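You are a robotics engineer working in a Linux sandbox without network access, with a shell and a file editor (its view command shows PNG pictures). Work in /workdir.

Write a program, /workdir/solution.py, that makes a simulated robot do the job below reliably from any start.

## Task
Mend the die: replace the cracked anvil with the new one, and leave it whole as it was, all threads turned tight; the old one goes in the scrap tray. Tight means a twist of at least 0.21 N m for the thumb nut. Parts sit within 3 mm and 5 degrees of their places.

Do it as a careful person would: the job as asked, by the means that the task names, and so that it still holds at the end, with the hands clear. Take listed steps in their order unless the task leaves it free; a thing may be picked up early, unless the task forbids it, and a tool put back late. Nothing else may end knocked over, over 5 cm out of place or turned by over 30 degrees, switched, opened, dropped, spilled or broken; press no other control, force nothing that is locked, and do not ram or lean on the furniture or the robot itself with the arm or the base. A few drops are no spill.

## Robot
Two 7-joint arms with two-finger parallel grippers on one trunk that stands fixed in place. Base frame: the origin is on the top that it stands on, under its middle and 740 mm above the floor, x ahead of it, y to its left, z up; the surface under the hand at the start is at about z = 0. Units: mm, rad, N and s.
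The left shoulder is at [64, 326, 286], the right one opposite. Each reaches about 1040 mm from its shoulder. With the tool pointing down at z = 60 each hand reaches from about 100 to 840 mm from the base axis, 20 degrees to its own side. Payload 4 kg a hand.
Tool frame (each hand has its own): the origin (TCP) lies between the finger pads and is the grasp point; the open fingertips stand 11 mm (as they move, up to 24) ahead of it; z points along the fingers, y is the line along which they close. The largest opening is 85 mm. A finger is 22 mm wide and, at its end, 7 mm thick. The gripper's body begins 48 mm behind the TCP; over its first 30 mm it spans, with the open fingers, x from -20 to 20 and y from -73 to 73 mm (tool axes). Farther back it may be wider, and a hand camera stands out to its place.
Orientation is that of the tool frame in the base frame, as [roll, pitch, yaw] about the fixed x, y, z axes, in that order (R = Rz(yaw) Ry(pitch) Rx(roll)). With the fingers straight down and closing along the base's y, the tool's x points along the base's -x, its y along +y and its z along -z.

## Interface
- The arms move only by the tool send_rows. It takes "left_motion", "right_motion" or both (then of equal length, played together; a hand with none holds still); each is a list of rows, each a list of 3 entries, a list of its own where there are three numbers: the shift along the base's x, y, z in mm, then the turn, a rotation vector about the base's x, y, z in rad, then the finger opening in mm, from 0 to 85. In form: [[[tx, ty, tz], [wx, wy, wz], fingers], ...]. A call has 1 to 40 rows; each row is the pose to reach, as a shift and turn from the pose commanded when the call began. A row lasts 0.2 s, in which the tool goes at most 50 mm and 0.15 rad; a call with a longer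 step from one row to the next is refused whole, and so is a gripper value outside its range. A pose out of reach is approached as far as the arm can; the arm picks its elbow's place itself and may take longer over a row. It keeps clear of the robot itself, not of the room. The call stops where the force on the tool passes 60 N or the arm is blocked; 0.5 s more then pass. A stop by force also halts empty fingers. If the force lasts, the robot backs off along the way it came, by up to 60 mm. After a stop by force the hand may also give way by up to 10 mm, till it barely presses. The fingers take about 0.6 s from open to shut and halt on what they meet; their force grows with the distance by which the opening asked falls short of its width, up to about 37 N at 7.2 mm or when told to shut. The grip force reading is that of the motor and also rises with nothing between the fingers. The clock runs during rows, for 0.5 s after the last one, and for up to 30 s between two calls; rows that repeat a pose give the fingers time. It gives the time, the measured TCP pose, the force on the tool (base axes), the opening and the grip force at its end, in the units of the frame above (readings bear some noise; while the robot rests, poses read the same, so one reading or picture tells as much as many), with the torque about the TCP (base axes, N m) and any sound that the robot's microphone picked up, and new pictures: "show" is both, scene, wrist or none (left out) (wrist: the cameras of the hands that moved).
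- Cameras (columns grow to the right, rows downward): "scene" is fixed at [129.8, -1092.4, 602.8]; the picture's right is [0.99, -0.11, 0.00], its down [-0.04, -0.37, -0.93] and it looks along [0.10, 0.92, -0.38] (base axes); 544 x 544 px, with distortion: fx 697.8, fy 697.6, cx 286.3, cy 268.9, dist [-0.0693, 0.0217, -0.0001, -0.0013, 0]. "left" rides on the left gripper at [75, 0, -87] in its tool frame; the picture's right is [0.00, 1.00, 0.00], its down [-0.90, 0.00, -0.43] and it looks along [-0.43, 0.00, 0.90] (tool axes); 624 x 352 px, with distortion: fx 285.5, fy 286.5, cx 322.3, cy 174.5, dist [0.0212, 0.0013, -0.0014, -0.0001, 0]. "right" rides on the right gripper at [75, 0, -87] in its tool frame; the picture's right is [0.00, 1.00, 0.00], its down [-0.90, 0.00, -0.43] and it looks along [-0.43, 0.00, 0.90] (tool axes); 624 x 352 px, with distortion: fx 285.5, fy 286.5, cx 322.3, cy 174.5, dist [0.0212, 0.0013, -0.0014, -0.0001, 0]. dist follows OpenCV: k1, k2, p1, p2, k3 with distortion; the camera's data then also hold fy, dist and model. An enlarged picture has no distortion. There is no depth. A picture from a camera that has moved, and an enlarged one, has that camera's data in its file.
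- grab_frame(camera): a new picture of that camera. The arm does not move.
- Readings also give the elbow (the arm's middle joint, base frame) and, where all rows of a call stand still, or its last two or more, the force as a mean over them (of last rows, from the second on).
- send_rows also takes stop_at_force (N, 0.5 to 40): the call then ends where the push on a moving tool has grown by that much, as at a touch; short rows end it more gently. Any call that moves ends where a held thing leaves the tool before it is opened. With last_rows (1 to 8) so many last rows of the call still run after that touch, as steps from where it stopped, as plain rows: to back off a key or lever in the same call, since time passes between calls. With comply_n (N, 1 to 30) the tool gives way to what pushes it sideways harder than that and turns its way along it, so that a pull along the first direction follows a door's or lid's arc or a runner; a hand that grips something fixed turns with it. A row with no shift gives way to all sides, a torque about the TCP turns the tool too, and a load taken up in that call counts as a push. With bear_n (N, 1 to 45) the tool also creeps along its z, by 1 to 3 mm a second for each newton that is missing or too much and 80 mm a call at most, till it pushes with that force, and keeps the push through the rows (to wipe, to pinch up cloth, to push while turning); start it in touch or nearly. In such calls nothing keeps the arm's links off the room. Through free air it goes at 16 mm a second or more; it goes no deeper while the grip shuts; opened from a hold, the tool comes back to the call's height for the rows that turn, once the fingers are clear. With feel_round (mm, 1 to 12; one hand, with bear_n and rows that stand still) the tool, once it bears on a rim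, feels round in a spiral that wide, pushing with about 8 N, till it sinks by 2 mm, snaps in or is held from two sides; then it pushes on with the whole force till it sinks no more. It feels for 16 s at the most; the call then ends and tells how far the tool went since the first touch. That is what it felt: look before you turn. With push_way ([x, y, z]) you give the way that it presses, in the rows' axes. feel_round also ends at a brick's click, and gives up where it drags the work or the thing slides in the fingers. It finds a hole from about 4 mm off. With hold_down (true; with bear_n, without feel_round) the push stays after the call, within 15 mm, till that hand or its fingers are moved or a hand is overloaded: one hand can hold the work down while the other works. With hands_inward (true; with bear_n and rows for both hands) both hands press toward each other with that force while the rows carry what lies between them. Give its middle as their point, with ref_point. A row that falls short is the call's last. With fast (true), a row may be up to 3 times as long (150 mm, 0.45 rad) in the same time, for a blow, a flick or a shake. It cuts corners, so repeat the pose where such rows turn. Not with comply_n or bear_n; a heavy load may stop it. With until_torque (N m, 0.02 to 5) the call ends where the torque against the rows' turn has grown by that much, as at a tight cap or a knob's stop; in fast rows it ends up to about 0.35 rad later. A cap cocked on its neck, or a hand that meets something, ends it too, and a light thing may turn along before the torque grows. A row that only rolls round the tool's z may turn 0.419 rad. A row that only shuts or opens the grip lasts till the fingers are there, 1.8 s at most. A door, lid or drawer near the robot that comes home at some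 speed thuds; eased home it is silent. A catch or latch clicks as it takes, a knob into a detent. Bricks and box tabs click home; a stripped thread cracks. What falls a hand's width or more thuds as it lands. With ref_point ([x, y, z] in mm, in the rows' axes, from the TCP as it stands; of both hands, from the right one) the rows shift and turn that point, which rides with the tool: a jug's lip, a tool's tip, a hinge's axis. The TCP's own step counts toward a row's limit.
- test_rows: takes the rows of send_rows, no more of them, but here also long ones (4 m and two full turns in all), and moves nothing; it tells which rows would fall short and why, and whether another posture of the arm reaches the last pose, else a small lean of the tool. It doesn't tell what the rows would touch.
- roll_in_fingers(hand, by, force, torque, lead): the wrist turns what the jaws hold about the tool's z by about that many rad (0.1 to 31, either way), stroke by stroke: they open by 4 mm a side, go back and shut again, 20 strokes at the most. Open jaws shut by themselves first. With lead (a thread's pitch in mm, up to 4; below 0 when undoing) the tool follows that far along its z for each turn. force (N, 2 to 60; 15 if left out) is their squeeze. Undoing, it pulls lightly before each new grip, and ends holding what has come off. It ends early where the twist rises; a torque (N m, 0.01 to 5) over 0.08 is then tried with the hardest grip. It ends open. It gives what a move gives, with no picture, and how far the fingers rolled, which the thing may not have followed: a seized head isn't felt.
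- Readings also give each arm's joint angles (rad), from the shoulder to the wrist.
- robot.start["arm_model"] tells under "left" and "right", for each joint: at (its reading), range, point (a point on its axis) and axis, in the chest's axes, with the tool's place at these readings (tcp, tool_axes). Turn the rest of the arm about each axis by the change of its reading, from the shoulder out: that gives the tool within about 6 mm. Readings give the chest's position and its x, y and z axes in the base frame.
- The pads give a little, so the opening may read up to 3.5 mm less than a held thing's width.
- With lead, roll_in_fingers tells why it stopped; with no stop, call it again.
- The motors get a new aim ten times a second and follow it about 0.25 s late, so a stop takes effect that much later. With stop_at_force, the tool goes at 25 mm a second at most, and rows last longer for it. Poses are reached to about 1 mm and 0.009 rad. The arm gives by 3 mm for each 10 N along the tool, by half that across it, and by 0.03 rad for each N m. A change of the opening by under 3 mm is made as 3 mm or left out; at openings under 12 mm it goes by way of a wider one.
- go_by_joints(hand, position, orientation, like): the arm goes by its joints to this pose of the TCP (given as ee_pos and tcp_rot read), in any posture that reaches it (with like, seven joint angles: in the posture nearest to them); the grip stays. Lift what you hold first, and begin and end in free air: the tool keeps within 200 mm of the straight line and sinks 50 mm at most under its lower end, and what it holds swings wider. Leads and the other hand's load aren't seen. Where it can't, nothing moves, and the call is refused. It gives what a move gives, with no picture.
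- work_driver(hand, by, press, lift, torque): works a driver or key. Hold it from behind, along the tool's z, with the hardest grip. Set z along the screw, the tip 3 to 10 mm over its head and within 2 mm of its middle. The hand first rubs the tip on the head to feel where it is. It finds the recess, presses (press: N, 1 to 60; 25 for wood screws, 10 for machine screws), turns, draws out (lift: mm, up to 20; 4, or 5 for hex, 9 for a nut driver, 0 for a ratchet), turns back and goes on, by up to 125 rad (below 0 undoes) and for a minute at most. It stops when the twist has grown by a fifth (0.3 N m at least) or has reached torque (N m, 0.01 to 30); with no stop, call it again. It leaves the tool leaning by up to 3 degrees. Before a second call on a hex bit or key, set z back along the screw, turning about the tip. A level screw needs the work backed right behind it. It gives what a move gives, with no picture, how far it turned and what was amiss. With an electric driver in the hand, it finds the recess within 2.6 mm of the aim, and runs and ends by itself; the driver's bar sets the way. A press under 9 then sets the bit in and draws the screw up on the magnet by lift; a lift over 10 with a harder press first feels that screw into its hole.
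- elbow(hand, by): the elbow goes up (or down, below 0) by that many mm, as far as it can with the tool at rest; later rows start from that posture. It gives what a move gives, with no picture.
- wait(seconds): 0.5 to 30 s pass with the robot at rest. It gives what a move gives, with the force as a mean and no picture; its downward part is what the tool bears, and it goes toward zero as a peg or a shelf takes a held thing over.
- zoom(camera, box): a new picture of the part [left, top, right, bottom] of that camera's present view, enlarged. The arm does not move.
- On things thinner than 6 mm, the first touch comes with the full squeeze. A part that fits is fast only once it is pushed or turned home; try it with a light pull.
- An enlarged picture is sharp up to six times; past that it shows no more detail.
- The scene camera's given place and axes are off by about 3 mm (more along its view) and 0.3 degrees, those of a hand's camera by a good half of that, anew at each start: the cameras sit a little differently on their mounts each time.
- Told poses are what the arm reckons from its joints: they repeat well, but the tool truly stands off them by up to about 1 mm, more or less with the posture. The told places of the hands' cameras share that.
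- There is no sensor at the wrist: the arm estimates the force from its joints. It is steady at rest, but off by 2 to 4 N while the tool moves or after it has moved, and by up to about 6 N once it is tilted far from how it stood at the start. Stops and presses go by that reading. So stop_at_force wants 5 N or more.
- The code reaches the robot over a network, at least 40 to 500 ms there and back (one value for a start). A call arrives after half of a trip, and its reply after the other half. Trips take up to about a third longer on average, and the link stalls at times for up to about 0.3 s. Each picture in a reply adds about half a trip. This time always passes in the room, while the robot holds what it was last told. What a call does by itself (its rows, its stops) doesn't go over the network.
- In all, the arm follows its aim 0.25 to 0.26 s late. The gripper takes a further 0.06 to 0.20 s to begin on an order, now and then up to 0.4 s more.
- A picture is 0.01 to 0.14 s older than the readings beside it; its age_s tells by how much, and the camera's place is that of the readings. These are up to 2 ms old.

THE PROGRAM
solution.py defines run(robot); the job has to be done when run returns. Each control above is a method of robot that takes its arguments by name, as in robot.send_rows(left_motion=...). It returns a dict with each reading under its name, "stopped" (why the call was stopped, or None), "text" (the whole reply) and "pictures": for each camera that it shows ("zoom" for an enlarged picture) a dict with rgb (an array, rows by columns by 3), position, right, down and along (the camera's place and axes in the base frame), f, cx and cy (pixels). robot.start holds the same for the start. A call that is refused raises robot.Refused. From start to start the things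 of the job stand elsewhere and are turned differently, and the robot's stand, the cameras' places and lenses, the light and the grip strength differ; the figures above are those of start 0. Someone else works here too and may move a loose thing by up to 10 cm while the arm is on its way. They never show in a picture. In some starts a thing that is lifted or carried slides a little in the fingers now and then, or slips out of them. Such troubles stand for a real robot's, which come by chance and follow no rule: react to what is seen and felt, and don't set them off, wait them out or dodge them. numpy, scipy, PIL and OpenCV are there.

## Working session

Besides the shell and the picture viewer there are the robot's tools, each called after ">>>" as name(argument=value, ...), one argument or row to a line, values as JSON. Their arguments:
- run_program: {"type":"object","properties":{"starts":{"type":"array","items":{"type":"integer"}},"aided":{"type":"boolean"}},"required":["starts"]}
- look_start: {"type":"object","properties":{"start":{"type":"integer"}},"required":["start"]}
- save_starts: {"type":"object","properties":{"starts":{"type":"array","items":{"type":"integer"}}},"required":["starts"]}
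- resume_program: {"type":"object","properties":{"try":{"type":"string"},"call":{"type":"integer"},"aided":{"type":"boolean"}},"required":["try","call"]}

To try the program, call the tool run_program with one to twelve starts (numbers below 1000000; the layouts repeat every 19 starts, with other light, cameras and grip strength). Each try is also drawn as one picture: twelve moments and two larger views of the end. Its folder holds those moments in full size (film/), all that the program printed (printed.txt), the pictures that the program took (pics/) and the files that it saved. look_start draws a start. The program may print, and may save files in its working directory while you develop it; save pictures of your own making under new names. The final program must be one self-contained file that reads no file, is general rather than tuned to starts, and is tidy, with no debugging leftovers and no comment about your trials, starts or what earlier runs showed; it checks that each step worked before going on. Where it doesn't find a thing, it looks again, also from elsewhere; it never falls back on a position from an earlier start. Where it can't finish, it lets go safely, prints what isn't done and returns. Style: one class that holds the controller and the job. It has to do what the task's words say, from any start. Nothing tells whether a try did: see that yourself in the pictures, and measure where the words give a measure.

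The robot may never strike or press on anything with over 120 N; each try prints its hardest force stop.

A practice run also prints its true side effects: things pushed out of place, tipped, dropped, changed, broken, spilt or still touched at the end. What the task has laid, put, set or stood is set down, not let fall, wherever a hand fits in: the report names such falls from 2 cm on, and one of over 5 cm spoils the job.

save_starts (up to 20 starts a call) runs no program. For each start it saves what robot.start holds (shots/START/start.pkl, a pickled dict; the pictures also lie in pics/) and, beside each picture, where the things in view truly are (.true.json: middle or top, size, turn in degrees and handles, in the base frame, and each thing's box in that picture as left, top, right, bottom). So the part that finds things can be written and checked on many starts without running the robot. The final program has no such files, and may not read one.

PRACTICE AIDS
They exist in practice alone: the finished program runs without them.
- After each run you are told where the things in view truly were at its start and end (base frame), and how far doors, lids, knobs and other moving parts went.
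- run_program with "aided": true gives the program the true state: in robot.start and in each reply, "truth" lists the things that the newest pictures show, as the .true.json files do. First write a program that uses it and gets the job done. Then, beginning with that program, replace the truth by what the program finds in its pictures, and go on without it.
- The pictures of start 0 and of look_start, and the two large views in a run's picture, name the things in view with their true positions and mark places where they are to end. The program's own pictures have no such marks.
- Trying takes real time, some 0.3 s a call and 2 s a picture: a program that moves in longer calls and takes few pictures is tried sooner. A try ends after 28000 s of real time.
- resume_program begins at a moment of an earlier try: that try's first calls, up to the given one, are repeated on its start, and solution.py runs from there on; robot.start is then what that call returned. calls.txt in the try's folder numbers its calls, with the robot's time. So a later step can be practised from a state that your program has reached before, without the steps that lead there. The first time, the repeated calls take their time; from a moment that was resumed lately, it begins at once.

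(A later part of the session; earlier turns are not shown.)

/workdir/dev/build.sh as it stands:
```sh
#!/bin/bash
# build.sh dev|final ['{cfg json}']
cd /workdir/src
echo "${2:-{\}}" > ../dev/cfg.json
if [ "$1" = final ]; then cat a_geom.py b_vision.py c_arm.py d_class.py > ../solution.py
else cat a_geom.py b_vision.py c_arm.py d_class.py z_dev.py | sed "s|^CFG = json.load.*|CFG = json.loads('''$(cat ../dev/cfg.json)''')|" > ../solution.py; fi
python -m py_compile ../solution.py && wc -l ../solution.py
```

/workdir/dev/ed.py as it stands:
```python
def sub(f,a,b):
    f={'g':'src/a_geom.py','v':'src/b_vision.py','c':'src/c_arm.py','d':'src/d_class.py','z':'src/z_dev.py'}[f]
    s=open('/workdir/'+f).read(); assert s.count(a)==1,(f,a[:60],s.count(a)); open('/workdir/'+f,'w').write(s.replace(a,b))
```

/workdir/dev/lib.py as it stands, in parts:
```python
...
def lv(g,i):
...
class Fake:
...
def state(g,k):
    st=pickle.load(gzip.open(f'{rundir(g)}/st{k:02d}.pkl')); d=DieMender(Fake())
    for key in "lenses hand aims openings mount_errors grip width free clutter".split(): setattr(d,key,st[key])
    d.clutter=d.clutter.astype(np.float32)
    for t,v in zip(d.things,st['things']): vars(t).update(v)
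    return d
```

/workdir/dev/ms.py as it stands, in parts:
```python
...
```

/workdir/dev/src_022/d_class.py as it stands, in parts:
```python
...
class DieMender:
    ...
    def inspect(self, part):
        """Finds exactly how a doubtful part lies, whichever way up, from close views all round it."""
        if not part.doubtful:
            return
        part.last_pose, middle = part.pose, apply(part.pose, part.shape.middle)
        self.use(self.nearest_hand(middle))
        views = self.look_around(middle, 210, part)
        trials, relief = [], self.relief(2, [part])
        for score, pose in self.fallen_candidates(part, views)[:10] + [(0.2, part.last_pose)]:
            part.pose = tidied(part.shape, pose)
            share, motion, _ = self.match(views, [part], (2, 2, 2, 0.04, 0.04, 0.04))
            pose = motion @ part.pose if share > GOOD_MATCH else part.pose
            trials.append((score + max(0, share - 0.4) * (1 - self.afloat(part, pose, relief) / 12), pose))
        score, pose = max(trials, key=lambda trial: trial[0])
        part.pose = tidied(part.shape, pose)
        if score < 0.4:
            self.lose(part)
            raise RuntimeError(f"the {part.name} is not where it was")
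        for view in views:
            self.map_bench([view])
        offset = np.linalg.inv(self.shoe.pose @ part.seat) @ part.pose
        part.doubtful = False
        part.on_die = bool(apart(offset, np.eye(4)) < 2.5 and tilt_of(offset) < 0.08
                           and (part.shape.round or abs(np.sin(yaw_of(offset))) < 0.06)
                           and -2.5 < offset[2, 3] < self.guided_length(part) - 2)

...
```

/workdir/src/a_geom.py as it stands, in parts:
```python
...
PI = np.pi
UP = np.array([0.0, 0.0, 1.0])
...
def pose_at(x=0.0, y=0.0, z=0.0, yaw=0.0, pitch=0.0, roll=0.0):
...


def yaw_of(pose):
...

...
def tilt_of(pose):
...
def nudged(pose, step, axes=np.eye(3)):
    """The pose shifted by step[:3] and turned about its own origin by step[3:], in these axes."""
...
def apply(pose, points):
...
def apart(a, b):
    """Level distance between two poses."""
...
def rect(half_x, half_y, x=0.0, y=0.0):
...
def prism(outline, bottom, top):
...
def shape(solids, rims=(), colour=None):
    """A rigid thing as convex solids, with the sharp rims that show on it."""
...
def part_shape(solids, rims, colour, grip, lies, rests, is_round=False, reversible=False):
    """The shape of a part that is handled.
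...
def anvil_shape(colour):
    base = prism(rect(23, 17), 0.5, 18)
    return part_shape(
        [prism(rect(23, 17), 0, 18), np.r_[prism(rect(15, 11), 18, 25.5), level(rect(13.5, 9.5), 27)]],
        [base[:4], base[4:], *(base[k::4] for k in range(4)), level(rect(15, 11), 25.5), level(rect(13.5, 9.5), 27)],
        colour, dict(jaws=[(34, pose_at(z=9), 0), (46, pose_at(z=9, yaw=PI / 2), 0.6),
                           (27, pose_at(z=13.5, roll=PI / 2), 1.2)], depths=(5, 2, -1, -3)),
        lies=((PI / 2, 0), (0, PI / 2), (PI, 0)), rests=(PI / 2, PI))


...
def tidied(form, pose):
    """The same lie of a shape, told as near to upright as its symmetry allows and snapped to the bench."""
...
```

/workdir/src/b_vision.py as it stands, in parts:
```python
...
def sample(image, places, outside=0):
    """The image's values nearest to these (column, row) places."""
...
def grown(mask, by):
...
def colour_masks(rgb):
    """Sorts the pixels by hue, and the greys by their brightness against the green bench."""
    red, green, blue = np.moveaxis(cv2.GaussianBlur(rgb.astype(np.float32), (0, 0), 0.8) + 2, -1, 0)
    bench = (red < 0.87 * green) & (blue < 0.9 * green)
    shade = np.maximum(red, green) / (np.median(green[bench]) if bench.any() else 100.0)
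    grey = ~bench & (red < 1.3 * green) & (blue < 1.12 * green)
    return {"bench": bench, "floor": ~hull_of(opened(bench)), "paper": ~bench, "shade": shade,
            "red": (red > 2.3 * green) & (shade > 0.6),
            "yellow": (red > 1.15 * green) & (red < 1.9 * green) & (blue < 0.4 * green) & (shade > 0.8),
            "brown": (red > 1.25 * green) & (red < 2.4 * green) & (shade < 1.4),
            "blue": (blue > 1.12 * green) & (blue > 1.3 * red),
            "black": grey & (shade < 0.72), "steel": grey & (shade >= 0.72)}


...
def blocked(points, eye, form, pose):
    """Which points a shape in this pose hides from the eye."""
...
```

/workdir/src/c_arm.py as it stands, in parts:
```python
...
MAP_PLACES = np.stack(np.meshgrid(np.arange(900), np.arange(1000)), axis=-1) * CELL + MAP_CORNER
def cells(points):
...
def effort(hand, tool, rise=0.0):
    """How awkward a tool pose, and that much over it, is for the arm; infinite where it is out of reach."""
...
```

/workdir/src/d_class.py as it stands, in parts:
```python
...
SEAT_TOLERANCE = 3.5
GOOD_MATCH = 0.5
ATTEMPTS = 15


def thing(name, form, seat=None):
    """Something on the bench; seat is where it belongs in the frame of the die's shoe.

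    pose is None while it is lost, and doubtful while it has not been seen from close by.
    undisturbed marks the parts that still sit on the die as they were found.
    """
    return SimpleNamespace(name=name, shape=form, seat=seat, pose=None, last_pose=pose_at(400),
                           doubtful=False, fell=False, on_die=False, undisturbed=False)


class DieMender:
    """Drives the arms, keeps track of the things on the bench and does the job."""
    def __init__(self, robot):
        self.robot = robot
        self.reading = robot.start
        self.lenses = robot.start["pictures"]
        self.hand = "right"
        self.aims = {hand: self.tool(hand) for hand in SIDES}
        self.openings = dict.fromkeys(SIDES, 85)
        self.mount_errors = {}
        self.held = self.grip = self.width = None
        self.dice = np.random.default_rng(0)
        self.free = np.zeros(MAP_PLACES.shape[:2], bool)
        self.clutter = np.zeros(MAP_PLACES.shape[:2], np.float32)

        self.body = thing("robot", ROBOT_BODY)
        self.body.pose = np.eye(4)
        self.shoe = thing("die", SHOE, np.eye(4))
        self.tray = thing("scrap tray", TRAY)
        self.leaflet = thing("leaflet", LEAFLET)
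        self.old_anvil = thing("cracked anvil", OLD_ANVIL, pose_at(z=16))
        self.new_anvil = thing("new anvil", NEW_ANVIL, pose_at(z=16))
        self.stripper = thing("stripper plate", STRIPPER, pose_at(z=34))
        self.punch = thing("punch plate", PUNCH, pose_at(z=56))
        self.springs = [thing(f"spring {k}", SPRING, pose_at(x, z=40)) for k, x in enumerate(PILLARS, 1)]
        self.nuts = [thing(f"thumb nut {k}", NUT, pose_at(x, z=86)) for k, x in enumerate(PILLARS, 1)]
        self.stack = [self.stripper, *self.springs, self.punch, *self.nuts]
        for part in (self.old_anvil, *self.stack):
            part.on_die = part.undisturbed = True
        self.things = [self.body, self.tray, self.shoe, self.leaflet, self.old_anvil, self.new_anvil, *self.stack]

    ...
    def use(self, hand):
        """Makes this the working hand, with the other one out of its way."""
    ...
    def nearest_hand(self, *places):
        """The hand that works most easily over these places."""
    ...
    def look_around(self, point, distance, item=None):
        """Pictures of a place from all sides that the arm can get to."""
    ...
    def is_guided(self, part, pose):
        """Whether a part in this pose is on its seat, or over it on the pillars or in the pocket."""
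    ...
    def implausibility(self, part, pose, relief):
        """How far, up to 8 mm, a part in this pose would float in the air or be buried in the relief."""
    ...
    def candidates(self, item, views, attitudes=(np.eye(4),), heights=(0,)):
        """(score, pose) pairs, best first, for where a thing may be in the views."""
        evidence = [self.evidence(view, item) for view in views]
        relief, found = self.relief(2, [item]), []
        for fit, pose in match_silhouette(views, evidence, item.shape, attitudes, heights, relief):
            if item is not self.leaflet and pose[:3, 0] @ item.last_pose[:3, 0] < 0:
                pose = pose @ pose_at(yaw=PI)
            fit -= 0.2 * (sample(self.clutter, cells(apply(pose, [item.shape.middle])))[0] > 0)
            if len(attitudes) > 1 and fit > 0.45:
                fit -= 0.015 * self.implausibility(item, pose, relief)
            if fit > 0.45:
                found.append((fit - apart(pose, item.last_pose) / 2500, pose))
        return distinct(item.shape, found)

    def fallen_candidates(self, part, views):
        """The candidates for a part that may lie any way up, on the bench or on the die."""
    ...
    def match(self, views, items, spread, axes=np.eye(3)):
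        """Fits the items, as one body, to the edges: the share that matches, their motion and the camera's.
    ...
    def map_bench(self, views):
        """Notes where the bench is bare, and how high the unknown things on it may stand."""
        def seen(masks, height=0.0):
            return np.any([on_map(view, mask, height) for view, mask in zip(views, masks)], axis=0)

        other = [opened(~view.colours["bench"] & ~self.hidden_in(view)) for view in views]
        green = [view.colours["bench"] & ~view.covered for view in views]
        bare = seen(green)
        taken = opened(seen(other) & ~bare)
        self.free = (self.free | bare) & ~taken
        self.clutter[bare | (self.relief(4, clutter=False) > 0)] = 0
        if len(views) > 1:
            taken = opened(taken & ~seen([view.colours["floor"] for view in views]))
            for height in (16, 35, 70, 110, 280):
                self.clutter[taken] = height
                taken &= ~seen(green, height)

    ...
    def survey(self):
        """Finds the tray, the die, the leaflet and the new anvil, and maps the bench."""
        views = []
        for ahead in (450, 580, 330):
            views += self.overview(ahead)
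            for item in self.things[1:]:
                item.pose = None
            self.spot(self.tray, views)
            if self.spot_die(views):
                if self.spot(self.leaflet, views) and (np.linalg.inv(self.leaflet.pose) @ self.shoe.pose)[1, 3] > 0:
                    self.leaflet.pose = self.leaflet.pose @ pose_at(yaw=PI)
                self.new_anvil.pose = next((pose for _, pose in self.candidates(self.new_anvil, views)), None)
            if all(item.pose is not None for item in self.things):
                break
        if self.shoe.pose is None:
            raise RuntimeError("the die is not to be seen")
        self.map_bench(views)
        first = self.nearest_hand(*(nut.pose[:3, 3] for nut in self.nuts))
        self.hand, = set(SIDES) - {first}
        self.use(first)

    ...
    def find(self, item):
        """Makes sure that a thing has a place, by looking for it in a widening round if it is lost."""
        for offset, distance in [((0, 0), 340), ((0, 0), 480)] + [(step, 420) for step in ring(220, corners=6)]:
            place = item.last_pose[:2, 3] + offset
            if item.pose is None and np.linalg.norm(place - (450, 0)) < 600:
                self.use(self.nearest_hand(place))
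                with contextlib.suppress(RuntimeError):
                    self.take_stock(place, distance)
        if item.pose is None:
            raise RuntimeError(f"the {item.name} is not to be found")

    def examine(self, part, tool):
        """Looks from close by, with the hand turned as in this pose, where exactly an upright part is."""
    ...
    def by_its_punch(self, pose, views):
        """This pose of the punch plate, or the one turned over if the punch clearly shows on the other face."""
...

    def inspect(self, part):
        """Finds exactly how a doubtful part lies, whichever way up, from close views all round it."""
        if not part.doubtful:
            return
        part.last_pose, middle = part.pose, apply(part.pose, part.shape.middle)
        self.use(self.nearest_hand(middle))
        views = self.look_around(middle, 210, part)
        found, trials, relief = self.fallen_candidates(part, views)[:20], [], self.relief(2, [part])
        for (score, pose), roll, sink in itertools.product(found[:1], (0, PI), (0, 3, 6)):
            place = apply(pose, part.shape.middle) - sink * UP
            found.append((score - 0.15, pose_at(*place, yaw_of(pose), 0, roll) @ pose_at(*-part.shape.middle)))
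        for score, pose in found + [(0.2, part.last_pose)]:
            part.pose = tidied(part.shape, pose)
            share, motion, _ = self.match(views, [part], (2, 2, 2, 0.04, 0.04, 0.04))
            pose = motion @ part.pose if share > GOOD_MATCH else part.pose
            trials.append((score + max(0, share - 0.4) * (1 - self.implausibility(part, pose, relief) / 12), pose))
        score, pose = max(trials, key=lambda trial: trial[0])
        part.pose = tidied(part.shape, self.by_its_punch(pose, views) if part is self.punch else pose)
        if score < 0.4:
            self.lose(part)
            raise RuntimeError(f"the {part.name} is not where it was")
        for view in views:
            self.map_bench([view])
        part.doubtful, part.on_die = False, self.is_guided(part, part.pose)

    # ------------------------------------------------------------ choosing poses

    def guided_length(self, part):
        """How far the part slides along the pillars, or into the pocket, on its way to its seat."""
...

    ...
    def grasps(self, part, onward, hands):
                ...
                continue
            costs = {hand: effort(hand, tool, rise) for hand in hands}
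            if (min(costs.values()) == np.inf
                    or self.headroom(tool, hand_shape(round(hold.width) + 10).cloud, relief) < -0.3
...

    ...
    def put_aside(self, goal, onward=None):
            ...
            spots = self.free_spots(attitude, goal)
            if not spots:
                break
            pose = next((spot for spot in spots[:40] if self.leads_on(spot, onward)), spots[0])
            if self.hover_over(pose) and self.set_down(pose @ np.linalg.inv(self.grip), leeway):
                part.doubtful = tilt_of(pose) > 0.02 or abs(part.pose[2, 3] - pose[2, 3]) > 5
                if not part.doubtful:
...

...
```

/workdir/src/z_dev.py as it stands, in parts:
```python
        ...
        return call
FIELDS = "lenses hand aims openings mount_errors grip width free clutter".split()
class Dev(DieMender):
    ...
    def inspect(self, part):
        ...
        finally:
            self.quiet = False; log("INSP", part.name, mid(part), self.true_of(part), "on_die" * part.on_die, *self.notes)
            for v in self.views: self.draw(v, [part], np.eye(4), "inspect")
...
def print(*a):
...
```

```bash
cd /workdir && cat > /tmp/e4.py <<'EOF'
exec(open('dev/ed.py').read())
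sub('v','''"black": grey & (shade < 0.72),''','''"black": grey & (shade < 0.72) | bench & (shade < 0.36),''')
sub('d','''    undisturbed marks the parts that still sit on the die as they were found.
    """
    return SimpleNamespace(name=name, shape=form, seat=seat, pose=None, last_pose=pose_at(400),
                           doubtful=False, fell=False, on_die=False, undisturbed=False)''','''    undisturbed marks the parts that still sit on the die as they were found, and fell those that
    came to rest by slipping from the fingers.  false_leads are places where it only seemed to be.
    """
    return SimpleNamespace(name=name, shape=form, seat=seat, pose=None, last_pose=pose_at(400), false_leads=[],
                           doubtful=False, fell=False, on_die=False, undisturbed=False)''')
sub('d','''        self.clutter = np.zeros(MAP_PLACES.shape[:2], np.float32)
''','''        self.foreign = np.zeros(MAP_PLACES.shape[:2], bool)
        self.clutter = np.zeros(MAP_PLACES.shape[:2], np.float32)
''')
sub('d','''            fit -= 0.2 * (sample(self.clutter, cells(apply(pose, [item.shape.middle])))[0] > 0)
''','''            middle = apply(pose, [item.shape.middle])
            fit -= 0.2 * sample(self.foreign, cells(middle))[0]
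            fit -= any(np.linalg.norm(middle - lead) < 45 for lead in item.false_leads)
''')
sub('d','''        self.map_bench(views)
        first = self.nearest_hand''','''        self.map_bench(views)
        self.foreign = grown(self.clutter > 0, 2)
        first = self.nearest_hand''')
sub('d','''        if item.pose is None:
            raise RuntimeError(f"the {item.name} is not to be found")
''','''        if item.pose is None:
            item.false_leads.clear()
            raise RuntimeError(f"the {item.name} is not to be found")
''')
old=open('src/d_class.py').read()
a=old.index('    def inspect(self, part):'); b=old.index('    # ------------------------------------------------------------ choosing poses')
new='''    def likeliest_lie(self, part, views):
        """Of the lies of a part near its present pose, the one whose outline and edges suit the views best."""
        guess, relief = part.pose, self.relief(2, [part])
        found = [entry for entry in self.fallen_candidates(part, views) if apart(entry[1], guess) < 60][:20]
        for (score, pose), roll, sink in itertools.product(found[:1], (0, PI), (0, 3, 6)):
            place = apply(pose, part.shape.middle) - sink * UP
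            found.append((score - 0.15, pose_at(*place, yaw_of(pose), 0, roll) @ pose_at(*-part.shape.middle)))
        trials = []
        for score, pose in found + [(0.2, guess)]:
            part.pose = tidied(part.shape, pose)
            share, motion, _ = self.match(views, [part], (2, 2, 2, 0.04, 0.04, 0.04))
            if share > FAIR_MATCH:
                pose = motion @ part.pose
                trials.append((score + (share - FAIR_MATCH) * (1 - self.implausibility(part, pose, relief) / 12), pose))
        return max(trials, key=lambda trial: trial[0], default=(0, None))[1]

    def inspect(self, part):
        """Finds exactly how a doubtful part lies, whichever way up, from close views all round it."""
        if not part.doubtful:
            return
        middle = apply(part.pose, part.shape.middle)
        self.use(self.nearest_hand(middle))
        views = self.look_around(middle, 210, part)
        pose = self.likeliest_lie(part, views)
        if pose is None:
            part.false_leads.append(middle)
            part.pose, part.on_die = None, False
            raise RuntimeError(f"the {part.name} is not where it seemed to be")
        part.pose = tidied(part.shape, self.by_its_punch(pose, views) if part is self.punch else pose)
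        part.last_pose, part.false_leads = part.pose, []
        part.doubtful, part.on_die = False, self.is_guided(part, part.pose)
        for view in views:
            self.map_bench([view])

'''
open('src/d_class.py','w').write(old[:a]+new+old[b:])
sub('d','''GOOD_MATCH = 0.5
''','''GOOD_MATCH = 0.5
FAIR_MATCH = 0.42
''')
sub('d','''            costs = {hand: effort(hand, tool, rise) for hand in hands}
''','''            costs = {hand: max(effort(hand, tool, rise), effort(hand, tool @ pose_at(z=-35))) for hand in hands}
''')
sub('d','''            if not spots:
                break
''','''            if not spots:
                break
            if tilt_of(attitude) > 0.02:
                spots[:6] = self.dice.permutation(spots[:6])
''')
sub('z','''mount_errors grip width free clutter".split()''','''mount_errors grip width free clutter foreign".split()''')
EOF
python /tmp/e4.py; grep -n "last_pose" src/d_class.py
```

```text
20:    return SimpleNamespace(name=name, shape=form, seat=seat, pose=None, last_pose=pose_at(400), false_leads=[],
344:            if item is not self.leaflet and pose[:3, 0] @ item.last_pose[:3, 0] < 0:
352:                found.append((fit - apart(pose, item.last_pose) / 2500, pose))
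376:                part.pose = shifted(self.shoe.pose @ part.seat, max(0, part.last_pose[2, 3] - part.seat[2, 3]) * UP)
521:            lost.last_pose, lost.pose = lost.pose, None
540:                item.last_pose = item.pose
549:            place = item.last_pose[:2, 3] + offset
612:        part.last_pose, part.false_leads = part.pose, []
```

```bash
cd /workdir && cat > /tmp/e5.py <<'EOF'
exec(open('dev/ed.py').read())
sub('d','''        """Of the lies of a part near its present pose, the one whose outline and edges suit the views best."""
        guess, relief = part.pose, self.relief(2, [part])
        found = [entry for entry in self.fallen_candidates(part, views) if apart(entry[1], guess) < 60][:20]
''','''        """Of the lies of a part near its last pose, the one whose outline and edges suit the views best."""
        found = [entry for entry in self.fallen_candidates(part, views) if apart(entry[1], part.last_pose) < 60][:20]
''')
sub('d','''        trials = []
        for score, pose in found + [(0.2, guess)]:
''','''        trials, relief = [], self.relief(2, [part])
        for score, pose in found + [(0.2, part.last_pose)]:
''')
sub('d','''        middle = apply(part.pose, part.shape.middle)
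        self.use(self.nearest_hand(middle))
        views = self.look_around(middle, 210, part)
        pose = self.likeliest_lie(part, views)
''','''        part.last_pose, middle = part.pose, apply(part.pose, part.shape.middle)
        self.use(self.nearest_hand(middle))
        views = self.look_around(middle, 210, part)
        pose = self.likeliest_lie(part, views)
''')
sub('d','''        part.last_pose, part.false_leads = part.pose, []
        part.doubtful, part.on_die = False, self.is_guided(part, part.pose)
''','''        part.doubtful, part.on_die, part.false_leads = False, self.is_guided(part, part.pose), []
''')
sub('d','''        self.free = (self.free | bare) & ~taken
''','''        self.free = (self.free | bare) & ~taken
        self.foreign &= ~bare
''')
sub('d','''self.foreign = grown(self.clutter > 0, 2)''','''self.foreign = self.clutter > 0''')
EOF
python /tmp/e5.py; sed -i 's/for key in "lenses hand aims openings mount_errors grip width free clutter".split(): setattr(d,key,st\[key\])/for key in "lenses hand aims openings mount_errors grip width free clutter foreign".split(): setattr(d,key,st.get(key,getattr(d,key)))/' dev/lib.py
cp /tmp/insp.txt /tmp/insp0.txt; OMP_NUM_THREADS=1 timeout 578 python dev/insp.py 'nut' > /tmp/insp.txt; wc -l /tmp/insp.txt; grep -E "BAD|LOST" /tmp/insp.txt | cut -c1-130
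```

```text
115 /tmp/insp.txt
023_start51 15 thumb nut 2 [525, -206, 8, 165, 179] true[623,-175,122,-67,0]  BAD share 0.80
024_start46 138 thumb nut 2 [511, -36, 8, -166, 179] true[446,18,23,-92,0]  BAD share 0.64
025_start42 27 thumb nut 1 [405, 67, 8, -10, 179] true[307,-4,8,93,0]  BAD share 0.75
025_start42 233 thumb nut 1 [362, 205, 8, -97, 180] true[368,9,24,-120,0]  BAD share 0.72
025_start70 29 thumb nut 2 LOST old [250.8,69.7,15.6,88.7,177.7] true[417,-180,14,-116,90]
025_start70 91 thumb nut 2 LOST old [768.4,19.2,14.4,-150.3,150.4] true[593,-295,94,76,0]
025_start70 104 thumb nut 2 LOST old [785.1,19.9,8,-118.2,0] true[593,-295,94,76,0]
025_start70 310 thumb nut 2 LOST old [815.5,0,14.5,-102.6,149.6] true[593,-295,94,115,0]
025_start70 319 thumb nut 2 LOST old [816.5,21.6,86.5,3.3,87.8] true[593,-295,94,115,0]
025_start70 328 thumb nut 2 [822, -8, 18, 4, 91] true[593,-295,94,115,0]  BAD share -1.00
025_start70 337 thumb nut 2 LOST old [817.5,22.7,88,3.9,88.6] true[593,-295,94,115,0]
025_start73 27 thumb nut 1 [487, 49, 8, -175, 180] true[551,-58,122,139,0]  BAD share 0.75
```

```bash
cd /workdir && cat > /tmp/t.py <<'EOF'
exec(open('/workdir/dev/lib.py').read())
for run,i,name in (('025_start70',328,'thumb nut 2'),('025_start73',104,'cracked anvil'),('025_start42',132,'new anvil')):
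    vs=[lv(run,k) for k in range(i,i+4)]; d=DieMender(Fake())
    for v in vs: v.colours['floor'][:]=False
    for t in d.things:
        t.pose=vs[0].poses[t.name]; t.on_die=t.name in getattr(vs[0],'on_die',[]); t.undisturbed=False
    part=next(t for t in d.things if t.name==name); part.last_pose=part.pose
    m0=d.match
    def match(views,items,*a):
        r=m0(views,items,*a); print(f'{np.degrees(tilt_of(items[0].pose)):.0f}@{apply(items[0].pose,part.shape.middle)[2]:.0f}>{r[0]:.2f}',end=' '); return r
    d.match=match; d.likeliest_lie(part,vs); print()
EOF
python /tmp/t.py; python dev/ms.py 025_start42 2 132-135; cp /tmp/a.png /tmp/b.png;  python dev/ms.py 025_start73 4 104-107
```

```text
0@8>0.22 90@15>0.42 90@15>0.32 90@15>0.25 139@16>0.16 0@8>0.22 0@8>0.22 0@8>0.22 180@8>0.17 180@8>0.17 180@8>0.17 0@8>0.20 
180@14>0.52 90@17>0.23 90@17>0.17 88@21>0.17 0@22>0.37 90@23>0.21 90@23>0.16 0@14>0.36 88@24>0.13 91@23>0.22 90@23>0.11 180@14>0.15 0@14>0.08 0@14>0.36 0@14>0.36 0@14>0.36 180@14>0.52 180@14>0.52 180@14>0.52 180@14>0.53 
16@47>0.31 177@37>0.52 109@36>0.35 85@35>0.46 90@41>0.30 90@41>0.41 90@41>0.37 0@38>0.30 180@38>0.27 90@47>0.24 90@47>0.23 90@47>0.29 90@27>0.29 90@23>0.38 90@27>0.28 90@27>0.24 90@23>0.25 90@21>0.42 90@21>0.33 180@18>0.39 0@47>0.35 0@44>0.30 0@41>0.33 180@47>0.45 180@44>0.45 180@41>0.40 119@35>0.29 
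```

View /tmp/b.png

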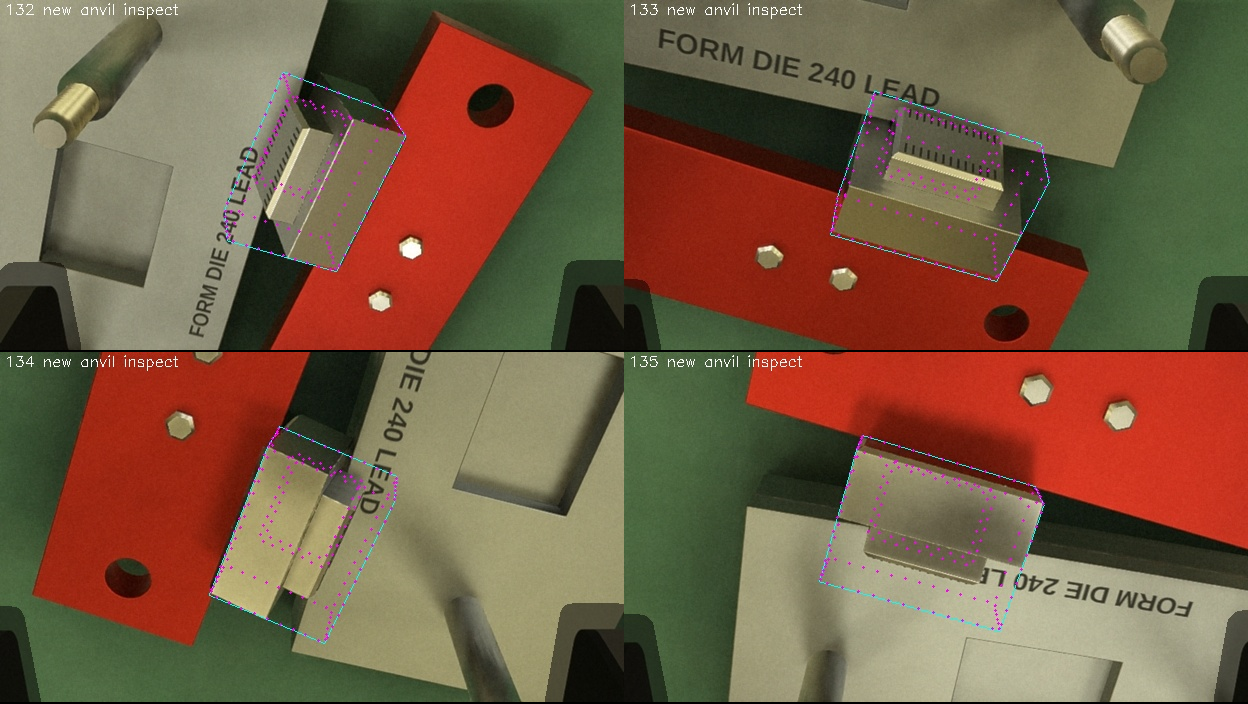

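View /tmp/a.png

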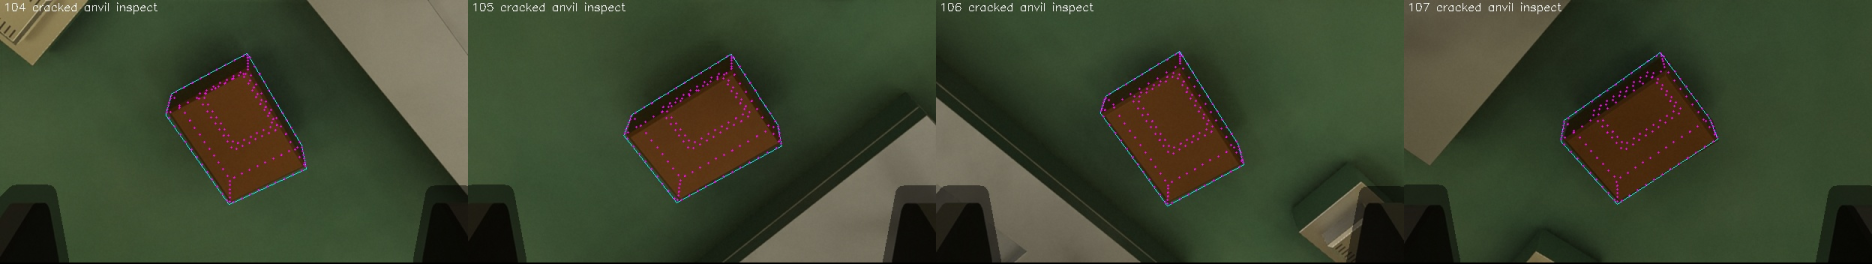

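```bash
cd /workdir && cat > /tmp/e6.py <<'EOF'
exec(open('dev/ed.py').read())
sub('g','''    base = prism(rect(23, 17), 0.5, 18)
    return part_shape(
        [prism(rect(23, 17), 0, 18), np.r_''','''    base = prism(rect(23, 17), 0, 18)
    return part_shape(
        [base, np.r_''')
old=open('src/d_class.py').read()
a=old.index('    def likeliest_lie(self'); b=old.index('    def inspect(self, part):')
new='''    def likeliest_lie(self, part, views):
        """Of the lies of a part near its last pose, the one whose outline and edges suit the views best."""
        trials, relief, middle = [], self.relief(2, [part]), pose_at(*part.shape.middle)

        def attempt(outline, pose):
            part.pose = tidied(part.shape, pose)
            share, motion, _ = self.match(views, [part], (2, 2, 2, 0.04, 0.04, 0.04))
            pose = motion @ part.pose
            merit = outline / 2 + share * (1 - self.implausibility(part, pose, relief) / 24)
            trials.append(SimpleNamespace(merit=merit, outline=outline, share=share, pose=pose))
            trials.sort(key=lambda trial: -trial.merit)

        found = [entry for entry in self.fallen_candidates(part, views) if apart(entry[1], part.last_pose) < 60]
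        for outline, pose in found[:20] + [(0.4, part.last_pose)]:
            attempt(outline, pose)
        for (outline, pose), roll, sink in itertools.product(found[:1], (0, PI), (0, 3, 6)):
            level_lie = pose_at(*(pose @ middle)[:3, 3] - sink * UP, yaw_of(pose), 0, roll)
            attempt(outline - 0.1, level_lie @ np.linalg.inv(middle))
        for _ in range(300):
            if trials[0].share > 0.62:
                break
            parent = self.dice.choice(trials[:12])
            jolt = self.dice.normal(0, [3.5] * 3 + [6 / np.ptp(part.shape.corners)] * 3)
            attempt(parent.outline, nudged(parent.pose @ middle, jolt) @ np.linalg.inv(middle))
        return next((trial.pose for trial in trials if trial.share > GOOD_MATCH), None)

'''
open('src/d_class.py','w').write(old[:a]+new+old[b:])
sub('d','''FAIR_MATCH = 0.42
''','')
EOF
python /tmp/e6.py; cat > /tmp/t.py <<'EOF'
exec(open('/workdir/dev/lib.py').read())
for run,i,name in (('025_start70',328,'thumb nut 2'),('025_start70',29,'thumb nut 2'),('025_start73',104,'cracked anvil'),('025_start42',132,'new anvil'),('025_start42',132,'new anvil'),('025_start42',132,'new anvil')):
    vs=[lv(run,k) for k in range(i,i+4)]; d=DieMender(Fake()); d.dice=np.random.default_rng()
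    for v in vs: v.colours['floor'][:]=False
    for t in d.things:
        t.pose=vs[0].poses[t.name]; t.on_die=t.name in getattr(vs[0],'on_die',[]); t.undisturbed=False
    part=next(t for t in d.things if t.name==name); part.last_pose=part.pose
    m0=d.match; L=[]
    def match(views,items,*a):
        r=m0(views,items,*a); p=r[1]@items[0].pose; L.append((round(r[0],2),len(L),round(np.degrees(tilt_of(p))),apply(p,part.shape.middle).round().tolist())); return r
    t0=time.time(); d.match=match; p=d.likeliest_lie(part,vs); print(run,len(L),round(time.time()-t0),None if p is None else (apply(p,part.shape.middle).round(),round(np.degrees(tilt_of(p)))),sorted(L)[::-1][:3])
EOF
python /tmp/t.py
```

```text
025_start70 312 21 None [(np.float64(0.49), 199, 91, [822.0, -7.0, 18.0]), (np.float64(0.47), 98, 89, [822.0, -9.0, 11.0]), (np.float64(0.46), 247, 91, [822.0, -6.0, 18.0])]
025_start70 314 17 None [(np.float64(0.4), 305, 67, [235.0, 63.0, 16.0]), (np.float64(0.4), 291, 66, [241.0, 63.0, 17.0]), (np.float64(0.39), 303, 62, [235.0, 63.0, 14.0])]
025_start73 20 3 (array([ 674., -109.,   13.]), 180) [(np.float64(0.63), 19, 180, [674.0, -109.0, 13.0]), (np.float64(0.63), 18, 180, [674.0, -109.0, 13.0]), (np.float64(0.63), 17, 180, [674.0, -109.0, 13.0])]
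025_start42 33 7 (array([193., 146.,  33.]), 74) [(np.float64(0.66), 32, 74, [193.0, 146.0, 33.0]), (np.float64(0.47), 1, 168, [196.0, 147.0, 37.0]), (np.float64(0.42), 3, 78, [193.0, 147.0, 35.0])]
025_start42 28 6 (array([193., 146.,  33.]), 75) [(np.float64(0.66), 27, 75, [193.0, 146.0, 33.0]), (np.float64(0.47), 1, 168, [196.0, 147.0, 37.0]), (np.float64(0.42), 3, 78, [193.0, 147.0, 35.0])]
025_start42 36 7 (array([193., 146.,  33.]), 75) [(np.float64(0.66), 35, 75, [193.0, 146.0, 33.0]), (np.float64(0.47), 1, 168, [196.0, 147.0, 37.0]), (np.float64(0.42), 3, 78, [193.0, 147.0, 35.0])]
```

```bash
cd /workdir && cat > /tmp/e7.py <<'EOF'
exec(open('dev/ed.py').read())
sub('d','''GOOD_MATCH = 0.5
''','''GOOD_MATCH = 0.5
SURE_MATCH = 0.55
''')
sub('d','''            if trials[0].share > 0.62:''','''            if trials[0].share > SURE_MATCH + 0.07:''')
sub('d','''if trial.share > GOOD_MATCH), None)''','''if trial.share > SURE_MATCH), None)''')
sub('z','''"on_die" * part.on_die, *self.notes)''','''"on_die" * part.on_die, len(self.notes), *sorted(self.notes)[::-1][:4])''')
EOF
python /tmp/e7.py
OMP_NUM_THREADS=1 timeout 578 python dev/insp.py '' '02[45]*' > /tmp/insp.txt; wc -l /tmp/insp.txt; grep -E "BAD|LOST" /tmp/insp.txt | cut -c1-110; dev/build.sh dev '{"chaos":1,"near":1,"radius":[15,75],"only":["new anvil"],"repeat":4,"last":9,"seed":4}'
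```

```text
171 /tmp/insp.txt
024_start46 138 thumb nut 2 [511, -36, 8, -166, 179] true[446,18,23,-92,0]  BAD share 0.64
024_start47 47 punch plate [220, 75, 15, -68, 180] true[231,77,15,-67,180] [20936, 0] BAD share 0.94
024_start47 56 punch plate [225, 65, 15, -68, 180] true[231,77,15,-67,180] [20955, 0] BAD share 0.88
024_start47 101 punch plate [218, 69, 15, -68, 180] true[218,79,15,-69,180] [20736, 0] BAD share 0.83
024_start50 23 punch plate [529, -238, 15, 52, 180] true[418,-200,106,49,0] [21535, 0] BAD share 0.85
025_start40 82 cracked anvil [267, -40, 29, 61, 180] true[267,-40,38,-119,0]  BAD share 0.81
025_start42 27 thumb nut 1 [405, 67, 8, -10, 179] true[307,-4,8,93,0]  BAD share 0.75
025_start42 233 thumb nut 1 [362, 205, 8, -97, 180] true[368,9,24,-120,0]  BAD share 0.72
025_start55 147 spring 1 [670, -54, 16, 41, 0] true[570,49,38,-91,180]  BAD share 0.79
025_start70 29 thumb nut 2 LOST old [250.8,69.7,15.6,88.7,177.7] true[417,-180,14,-116,90]
025_start70 91 thumb nut 2 LOST old [768.4,19.2,14.4,-150.3,150.4] true[593,-295,94,76,0]
025_start70 104 thumb nut 2 LOST old [785.1,19.9,8,-118.2,0] true[593,-295,94,76,0]
025_start70 310 thumb nut 2 LOST old [815.5,0,14.5,-102.6,149.6] true[593,-295,94,115,0]
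025_start70 319 thumb nut 2 LOST old [816.5,21.6,86.5,3.3,87.8] true[593,-295,94,115,0]
025_start70 328 thumb nut 2 LOST old [823.3,13.7,15,-171.6,90] true[593,-295,94,115,0]
025_start70 337 thumb nut 2 LOST old [817.5,22.7,88,3.9,88.6] true[593,-295,94,115,0]
025_start73 27 thumb nut 1 [487, 49, 8, -175, 180] true[551,-58,122,139,0]  BAD share 0.75
1922 ../solution.py
```

```bash
cd /workdir && cat dev/cfg.json && ls runs | tail -3 && cat > /tmp/t.py <<'EOF'
exec(open('/workdir/dev/lib.py').read())
for run,i,name in (('025_start40',82,'cracked anvil'),):
    vs=[lv(run,k) for k in range(i,i+4)]; d=DieMender(Fake())
    for v in vs: v.colours['floor'][:]=False
    for t in d.things:
        t.pose=vs[0].poses[t.name]; t.on_die=t.name in getattr(vs[0],'on_die',[]); t.undisturbed=False
    part=next(t for t in d.things if t.name==name); part.last_pose=part.pose
    print([(round(s,2),round(np.degrees(tilt_of(p))),round(apply(p,part.shape.middle)[2])) for s,p in d.fallen_candidates(part,vs)[:10]])
    m0=d.match; L=[]; rel=d.relief(2,[part])
    def match(views,items,*a):
        r=m0(views,items,*a); p=r[1]@items[0].pose; L.append((round(float(r[0]),2),len(L),round(np.degrees(tilt_of(p))),apply(p,part.shape.middle).round().tolist(),round(float(d.implausibility(part,p,rel)),1))); return r
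    d.match=match; p=d.likeliest_lie(part,vs); print(*sorted(L)[::-1][:7],sep='\n')
EOF
python /tmp/t.py; python dev/ms.py 025_start40 2 82-85
```

```text
{"chaos":1,"near":1,"radius":[15,75],"only":["new anvil"],"repeat":4,"last":9,"seed":4}
025_start55
025_start70
025_start73
[(np.float64(0.94), 1, 38), (np.float64(0.92), 180, 28), (np.float64(0.82), 180, 38), (np.float64(0.82), 107, 38), (np.float64(0.8), 106, 38), (np.float64(0.77), 90, 41), (np.float64(0.75), 90, 41), (np.float64(0.75), 90, 41), (np.float64(0.67), 90, 47), (np.float64(0.66), 90, 47)]
(0.81, 1, 180, [267.0, -40.0, 29.0], 0.8)
(0.8, 25, 180, [267.0, -40.0, 29.0], 0.8)
(0.8, 24, 180, [267.0, -40.0, 29.0], 0.8)
(0.8, 23, 0, [267.0, -40.0, 38.0], 0.1)
(0.8, 2, 180, [267.0, -40.0, 29.0], 0.8)
(0.79, 26, 180, [267.0, -40.0, 29.0], 0.8)
(0.77, 21, 0, [267.0, -40.0, 38.0], 0.2)
```

View /tmp/a.png

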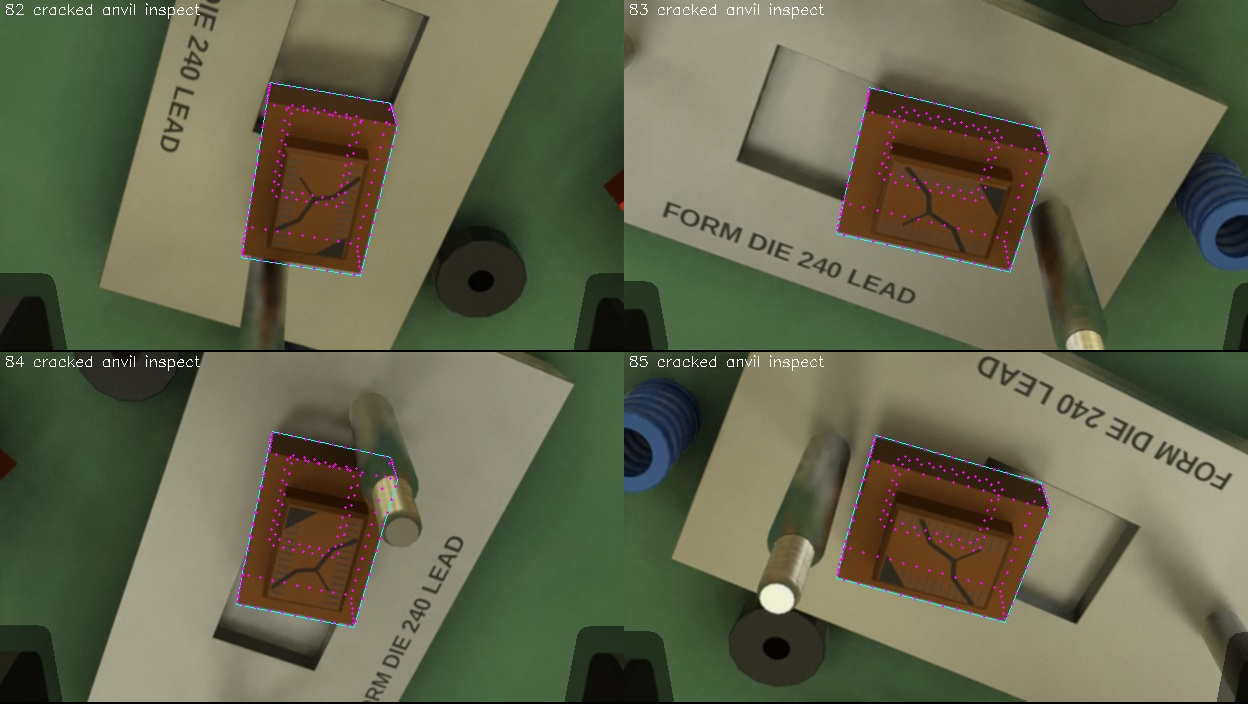

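```bash
cd /workdir && cat > /tmp/e8.py <<'EOF'
exec(open('dev/ed.py').read())
sub('d','''            merit = outline / 2 + share * (1 - self.implausibility(part, pose, relief) / 24)
''','''            rims = apply(pose, part.shape.rim_points)
            in_sight = 1 - np.mean([blocked(rims, view.camera[:3, 3], part.shape, pose) for view in views])
            merit = outline / 2 + share + in_sight * (share - GOOD_MATCH) - self.implausibility(part, pose, relief) / 30
''')
EOF
python /tmp/e8.py; cp /tmp/insp.txt /tmp/insp0.txt; OMP_NUM_THREADS=1 timeout 570 python dev/insp.py '' '02[45]*' > /tmp/insp.txt; wc -l /tmp/insp.txt; diff <(grep -E "BAD|LOST" /tmp/insp0.txt | cut -d' ' -f1,2) <(grep -E "BAD|LOST" /tmp/insp.txt | cut -d' ' -f1,2); dev/build.sh dev '{"chaos":1,"near":1,"radius":[15,75],"only":["new anvil"],"repeat":4,"last":9,"seed":4}'
```

```text
171 /tmp/insp.txt
6d5
< 025_start40 82
1924 ../solution.py
```

>>> run_program(
  starts=[44,45,52,53],
  aided=true,
)

```text
start 44: the program ran to its end; ended at 771 s after 425 calls; force stops 0; side effects: none; picture: runs/026_start44/film.png
truly, at the start (base frame, mm): die shoe middle [583.0, 89.0, 50.0], turned 139.0 degrees; anvil middle [439.0, -55.0, 14.0], turned 63.0 degrees; stripper plate middle [583.0, 89.0, 37.0], turned 139.0 degrees; die spring middle [630.0, 48.0, 56.0], turned 139.0 degrees; die spring middle [537.0, 130.0, 56.0], turned 139.0 degrees; punch plate middle [583.0, 89.0, 71.0], turned 139.0 degrees; thumb nut middle [630.0, 48.0, 94.0], turned 139.0 degrees; thumb nut middle [537.0, 130.0, 94.0], turned 139.0 degrees; cracked anvil middle [583.0, 89.0, 29.0], turned 139.0 degrees; scrap tray inside top [263.0, 153.0, 4.0], turned -148.0 degrees; die leaflet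 middle [550.0, -286.0, 133.0], turned -169.0 degrees; scrap tray middle [263.0, 153.0, 14.0], turned -148.0 degrees
truly, at the end (base frame, mm): die shoe middle [583.0, 89.0, 50.0], turned 139.0 degrees; anvil middle [583.0, 88.0, 30.0], turned -41.0 degrees; stripper plate middle [463.0, 273.0, 3.0], turned 139.0 degrees; die spring middle [656.0, 225.0, 16.0], turned 138.0 degrees; die spring middle [392.0, 152.0, 16.0], turned 138.0 degrees; punch plate middle [380.0, 44.0, 15.0], turned -176.0 degrees; thumb nut middle [512.0, -75.0, 8.0], turned -90.0 degrees; thumb nut middle [403.0, 212.0, 8.0], turned -43.0 degrees; cracked anvil middle [265.0, 151.0, 18.0], turned 145.0 degrees; scrap tray inside top [263.0, 153.0, 4.0], turned -148.0 degrees
Not done: put on the stripper plate, put on the spring 1, put on the s

start 45: the program ran to its end; ended at 750 s after 368 calls; force stops 0; side effects: none; picture: runs/026_start45/film.png
truly, at the start (base frame, mm): die shoe middle [475.0, -58.0, 50.0], turned 87.0 degrees; anvil middle [449.0, 92.0, 14.0], turned 178.0 degrees; stripper plate middle [475.0, -58.0, 37.0], turned 87.0 degrees; die spring middle [471.0, -119.0, 56.0], turned 87.0 degrees; die spring middle [478.0, 4.0, 56.0], turned 87.0 degrees; punch plate middle [475.0, -58.0, 71.0], turned 87.0 degrees; thumb nut middle [471.0, -119.0, 94.0], turned 87.0 degrees; thumb nut middle [478.0, 4.0, 94.0], turned 87.0 degrees; cracked anvil middle [475.0, -58.0, 29.0], turned 87.0 degrees; scrap tray inside top [556.0, 335.0, 4.0], turned 80.0 degrees; stripper rest middle [505.0, -220.0, 6.0], turned 90.0 degrees; die leaflet middle [234.0, 40.0, 133.0], turned 80.0 degrees; scrap tray middle [556.0, 335.0, 14.0], turned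 80.0 degrees; card block middle [330.0, -400.0, 7.0], turned 2.0 degrees
truly, at the end (base frame, mm): die shoe middle [475.0, -58.0, 50.0], turned 87.0 degrees; anvil middle [475.0, -58.0, 30.0], turned 87.0 degrees; stripper plate middle [345.0, -232.0, 3.0], turned 42.0 degrees; die spring middle [464.0, -340.0, 16.0], turned 87.0 degrees; die spring middle [416.0, 163.0, 16.0], turned 88.0 degrees; punch plate middle [608.0, -244.0, 15.0], turned 87.0 degrees; thumb nut middle [416.0, -267.0, 8.0], turned -99.0 degrees; thumb nut middle [620.0, -89.0, 8.0], turned -112.0 degrees; cracked anvil middle [556.0, 336.0, 18.0], turned 170.0 degrees; scrap tray inside top [556.0, 335.0, 4.0], turned 80.0 degrees
Not done: put on the stripper plate, put on the spring 1, put on the s

start 52: the program ran to its end; ended at 1888 s after 878 calls; force stops 0; side effects: none; picture: runs/026_start52/film.png
truly, at the start (base frame, mm): die shoe middle [295.0, -59.0, 50.0], turned 93.0 degrees; anvil middle [463.0, -196.0, 14.0], turned 131.0 degrees; stripper plate middle [295.0, -59.0, 37.0], turned 93.0 degrees; die spring middle [298.0, -121.0, 56.0], turned 93.0 degrees; die spring middle [292.0, 3.0, 56.0], turned 93.0 degrees; punch plate middle [295.0, -59.0, 71.0], turned 93.0 degrees; thumb nut middle [298.0, -121.0, 94.0], turned 93.0 degrees; thumb nut middle [292.0, 3.0, 94.0], turned 93.0 degrees; cracked anvil middle [295.0, -59.0, 29.0], turned 93.0 degrees; scrap tray inside top [538.0, 31.0, 4.0], turned 29.0 degrees; scrap tray middle [538.0, 31.0, 14.0], turned 29.0 degrees; die leaflet middle [223.0, 183.0, 133.0], turned 46.0 degrees; stripper rest middle [166.0, -265.0, 6.0], turned 45.0 degrees
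truly, at the end (base frame, mm): die shoe middle [295.0, -59.0, 50.0], turned 93.0 degrees; anvil middle [524.0, -87.0, 23.0], turned -68.0 degrees; stripper plate middle [537.0, 176.0, 3.0], turned -178.0 degrees; die spring middle [273.0, -244.0, 16.0], turned 92.0 degrees; die spring middle [453.0, -40.0, 16.0], turned 92.0 degrees; punch plate middle [153.0, -138.0, 15.0], turned 138.0 degrees; thumb nut middle [463.0, -99.0, 8.0], turned -55.0 degrees; thumb nut middle [415.0, 128.0, 8.0], turned -51.0 degrees; cracked anvil middle [540.0, 31.0, 18.0], turned 142.0 degrees; scrap tray inside top [538.0, 31.0, 4.0], turned 29.0 degrees
Not done: put on the new anvil, put on the stripper plate, put on the

start 53: the program ran to its end; ended at 1504 s after 791 calls; force stops 0; side effects: none; picture: runs/026_start53/film.png
truly, at the start (base frame, mm): die shoe middle [558.0, -17.0, 50.0], turned 107.0 degrees; anvil middle [422.0, 169.0, 14.0], turned -119.0 degrees; stripper plate middle [558.0, -17.0, 37.0], turned 107.0 degrees; die spring middle [577.0, -76.0, 56.0], turned 107.0 degrees; die spring middle [540.0, 42.0, 56.0], turned 107.0 degrees; punch plate middle [558.0, -17.0, 71.0], turned 107.0 degrees; thumb nut middle [577.0, -76.0, 94.0], turned 107.0 degrees; thumb nut middle [540.0, 42.0, 94.0], turned 107.0 degrees; cracked anvil middle [558.0, -17.0, 29.0], turned 107.0 degrees; scrap tray inside top [560.0, 286.0, 4.0], turned 98.0 degrees; die leaflet middle [292.0, -96.0, 133.0], turned 89.0 degrees; scrap tray middle [560.0, 286.0, 14.0], turned 98.0 degrees; stripper rest middle [505.0, -220.0, 6.0], turned 90.0 degrees; card block middle [330.0, -400.0, 7.0], turned 2.0 degrees
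truly, at the end (base frame, mm): die shoe middle [559.0, -17.0, 50.0], turned 107.0 degrees; anvil middle [559.0, -17.0, 30.0], turned 107.0 degrees; stripper plate middle [597.0, -341.0, 3.0], turned 17.0 degrees; die spring middle [561.0, -233.0, 16.0], turned 63.0 degrees; die spring middle [478.0, 116.0, 16.0], turned 108.0 degrees; punch plate middle [458.0, -75.0, 15.0], turned 111.0 degrees; thumb nut middle [619.0, -221.0, 8.0], turned -88.0 degrees; thumb nut middle [440.0, -197.0, 8.0], turned -74.0 degrees; cracked anvil middle [557.0, 283.0, 18.0], turned 52.0 degrees; scrap tray inside top [560.0, 286.0, 4.0], turned 98.0 degrees
Not done: put on the stripper plate, put on the spring 1, put on the s
```

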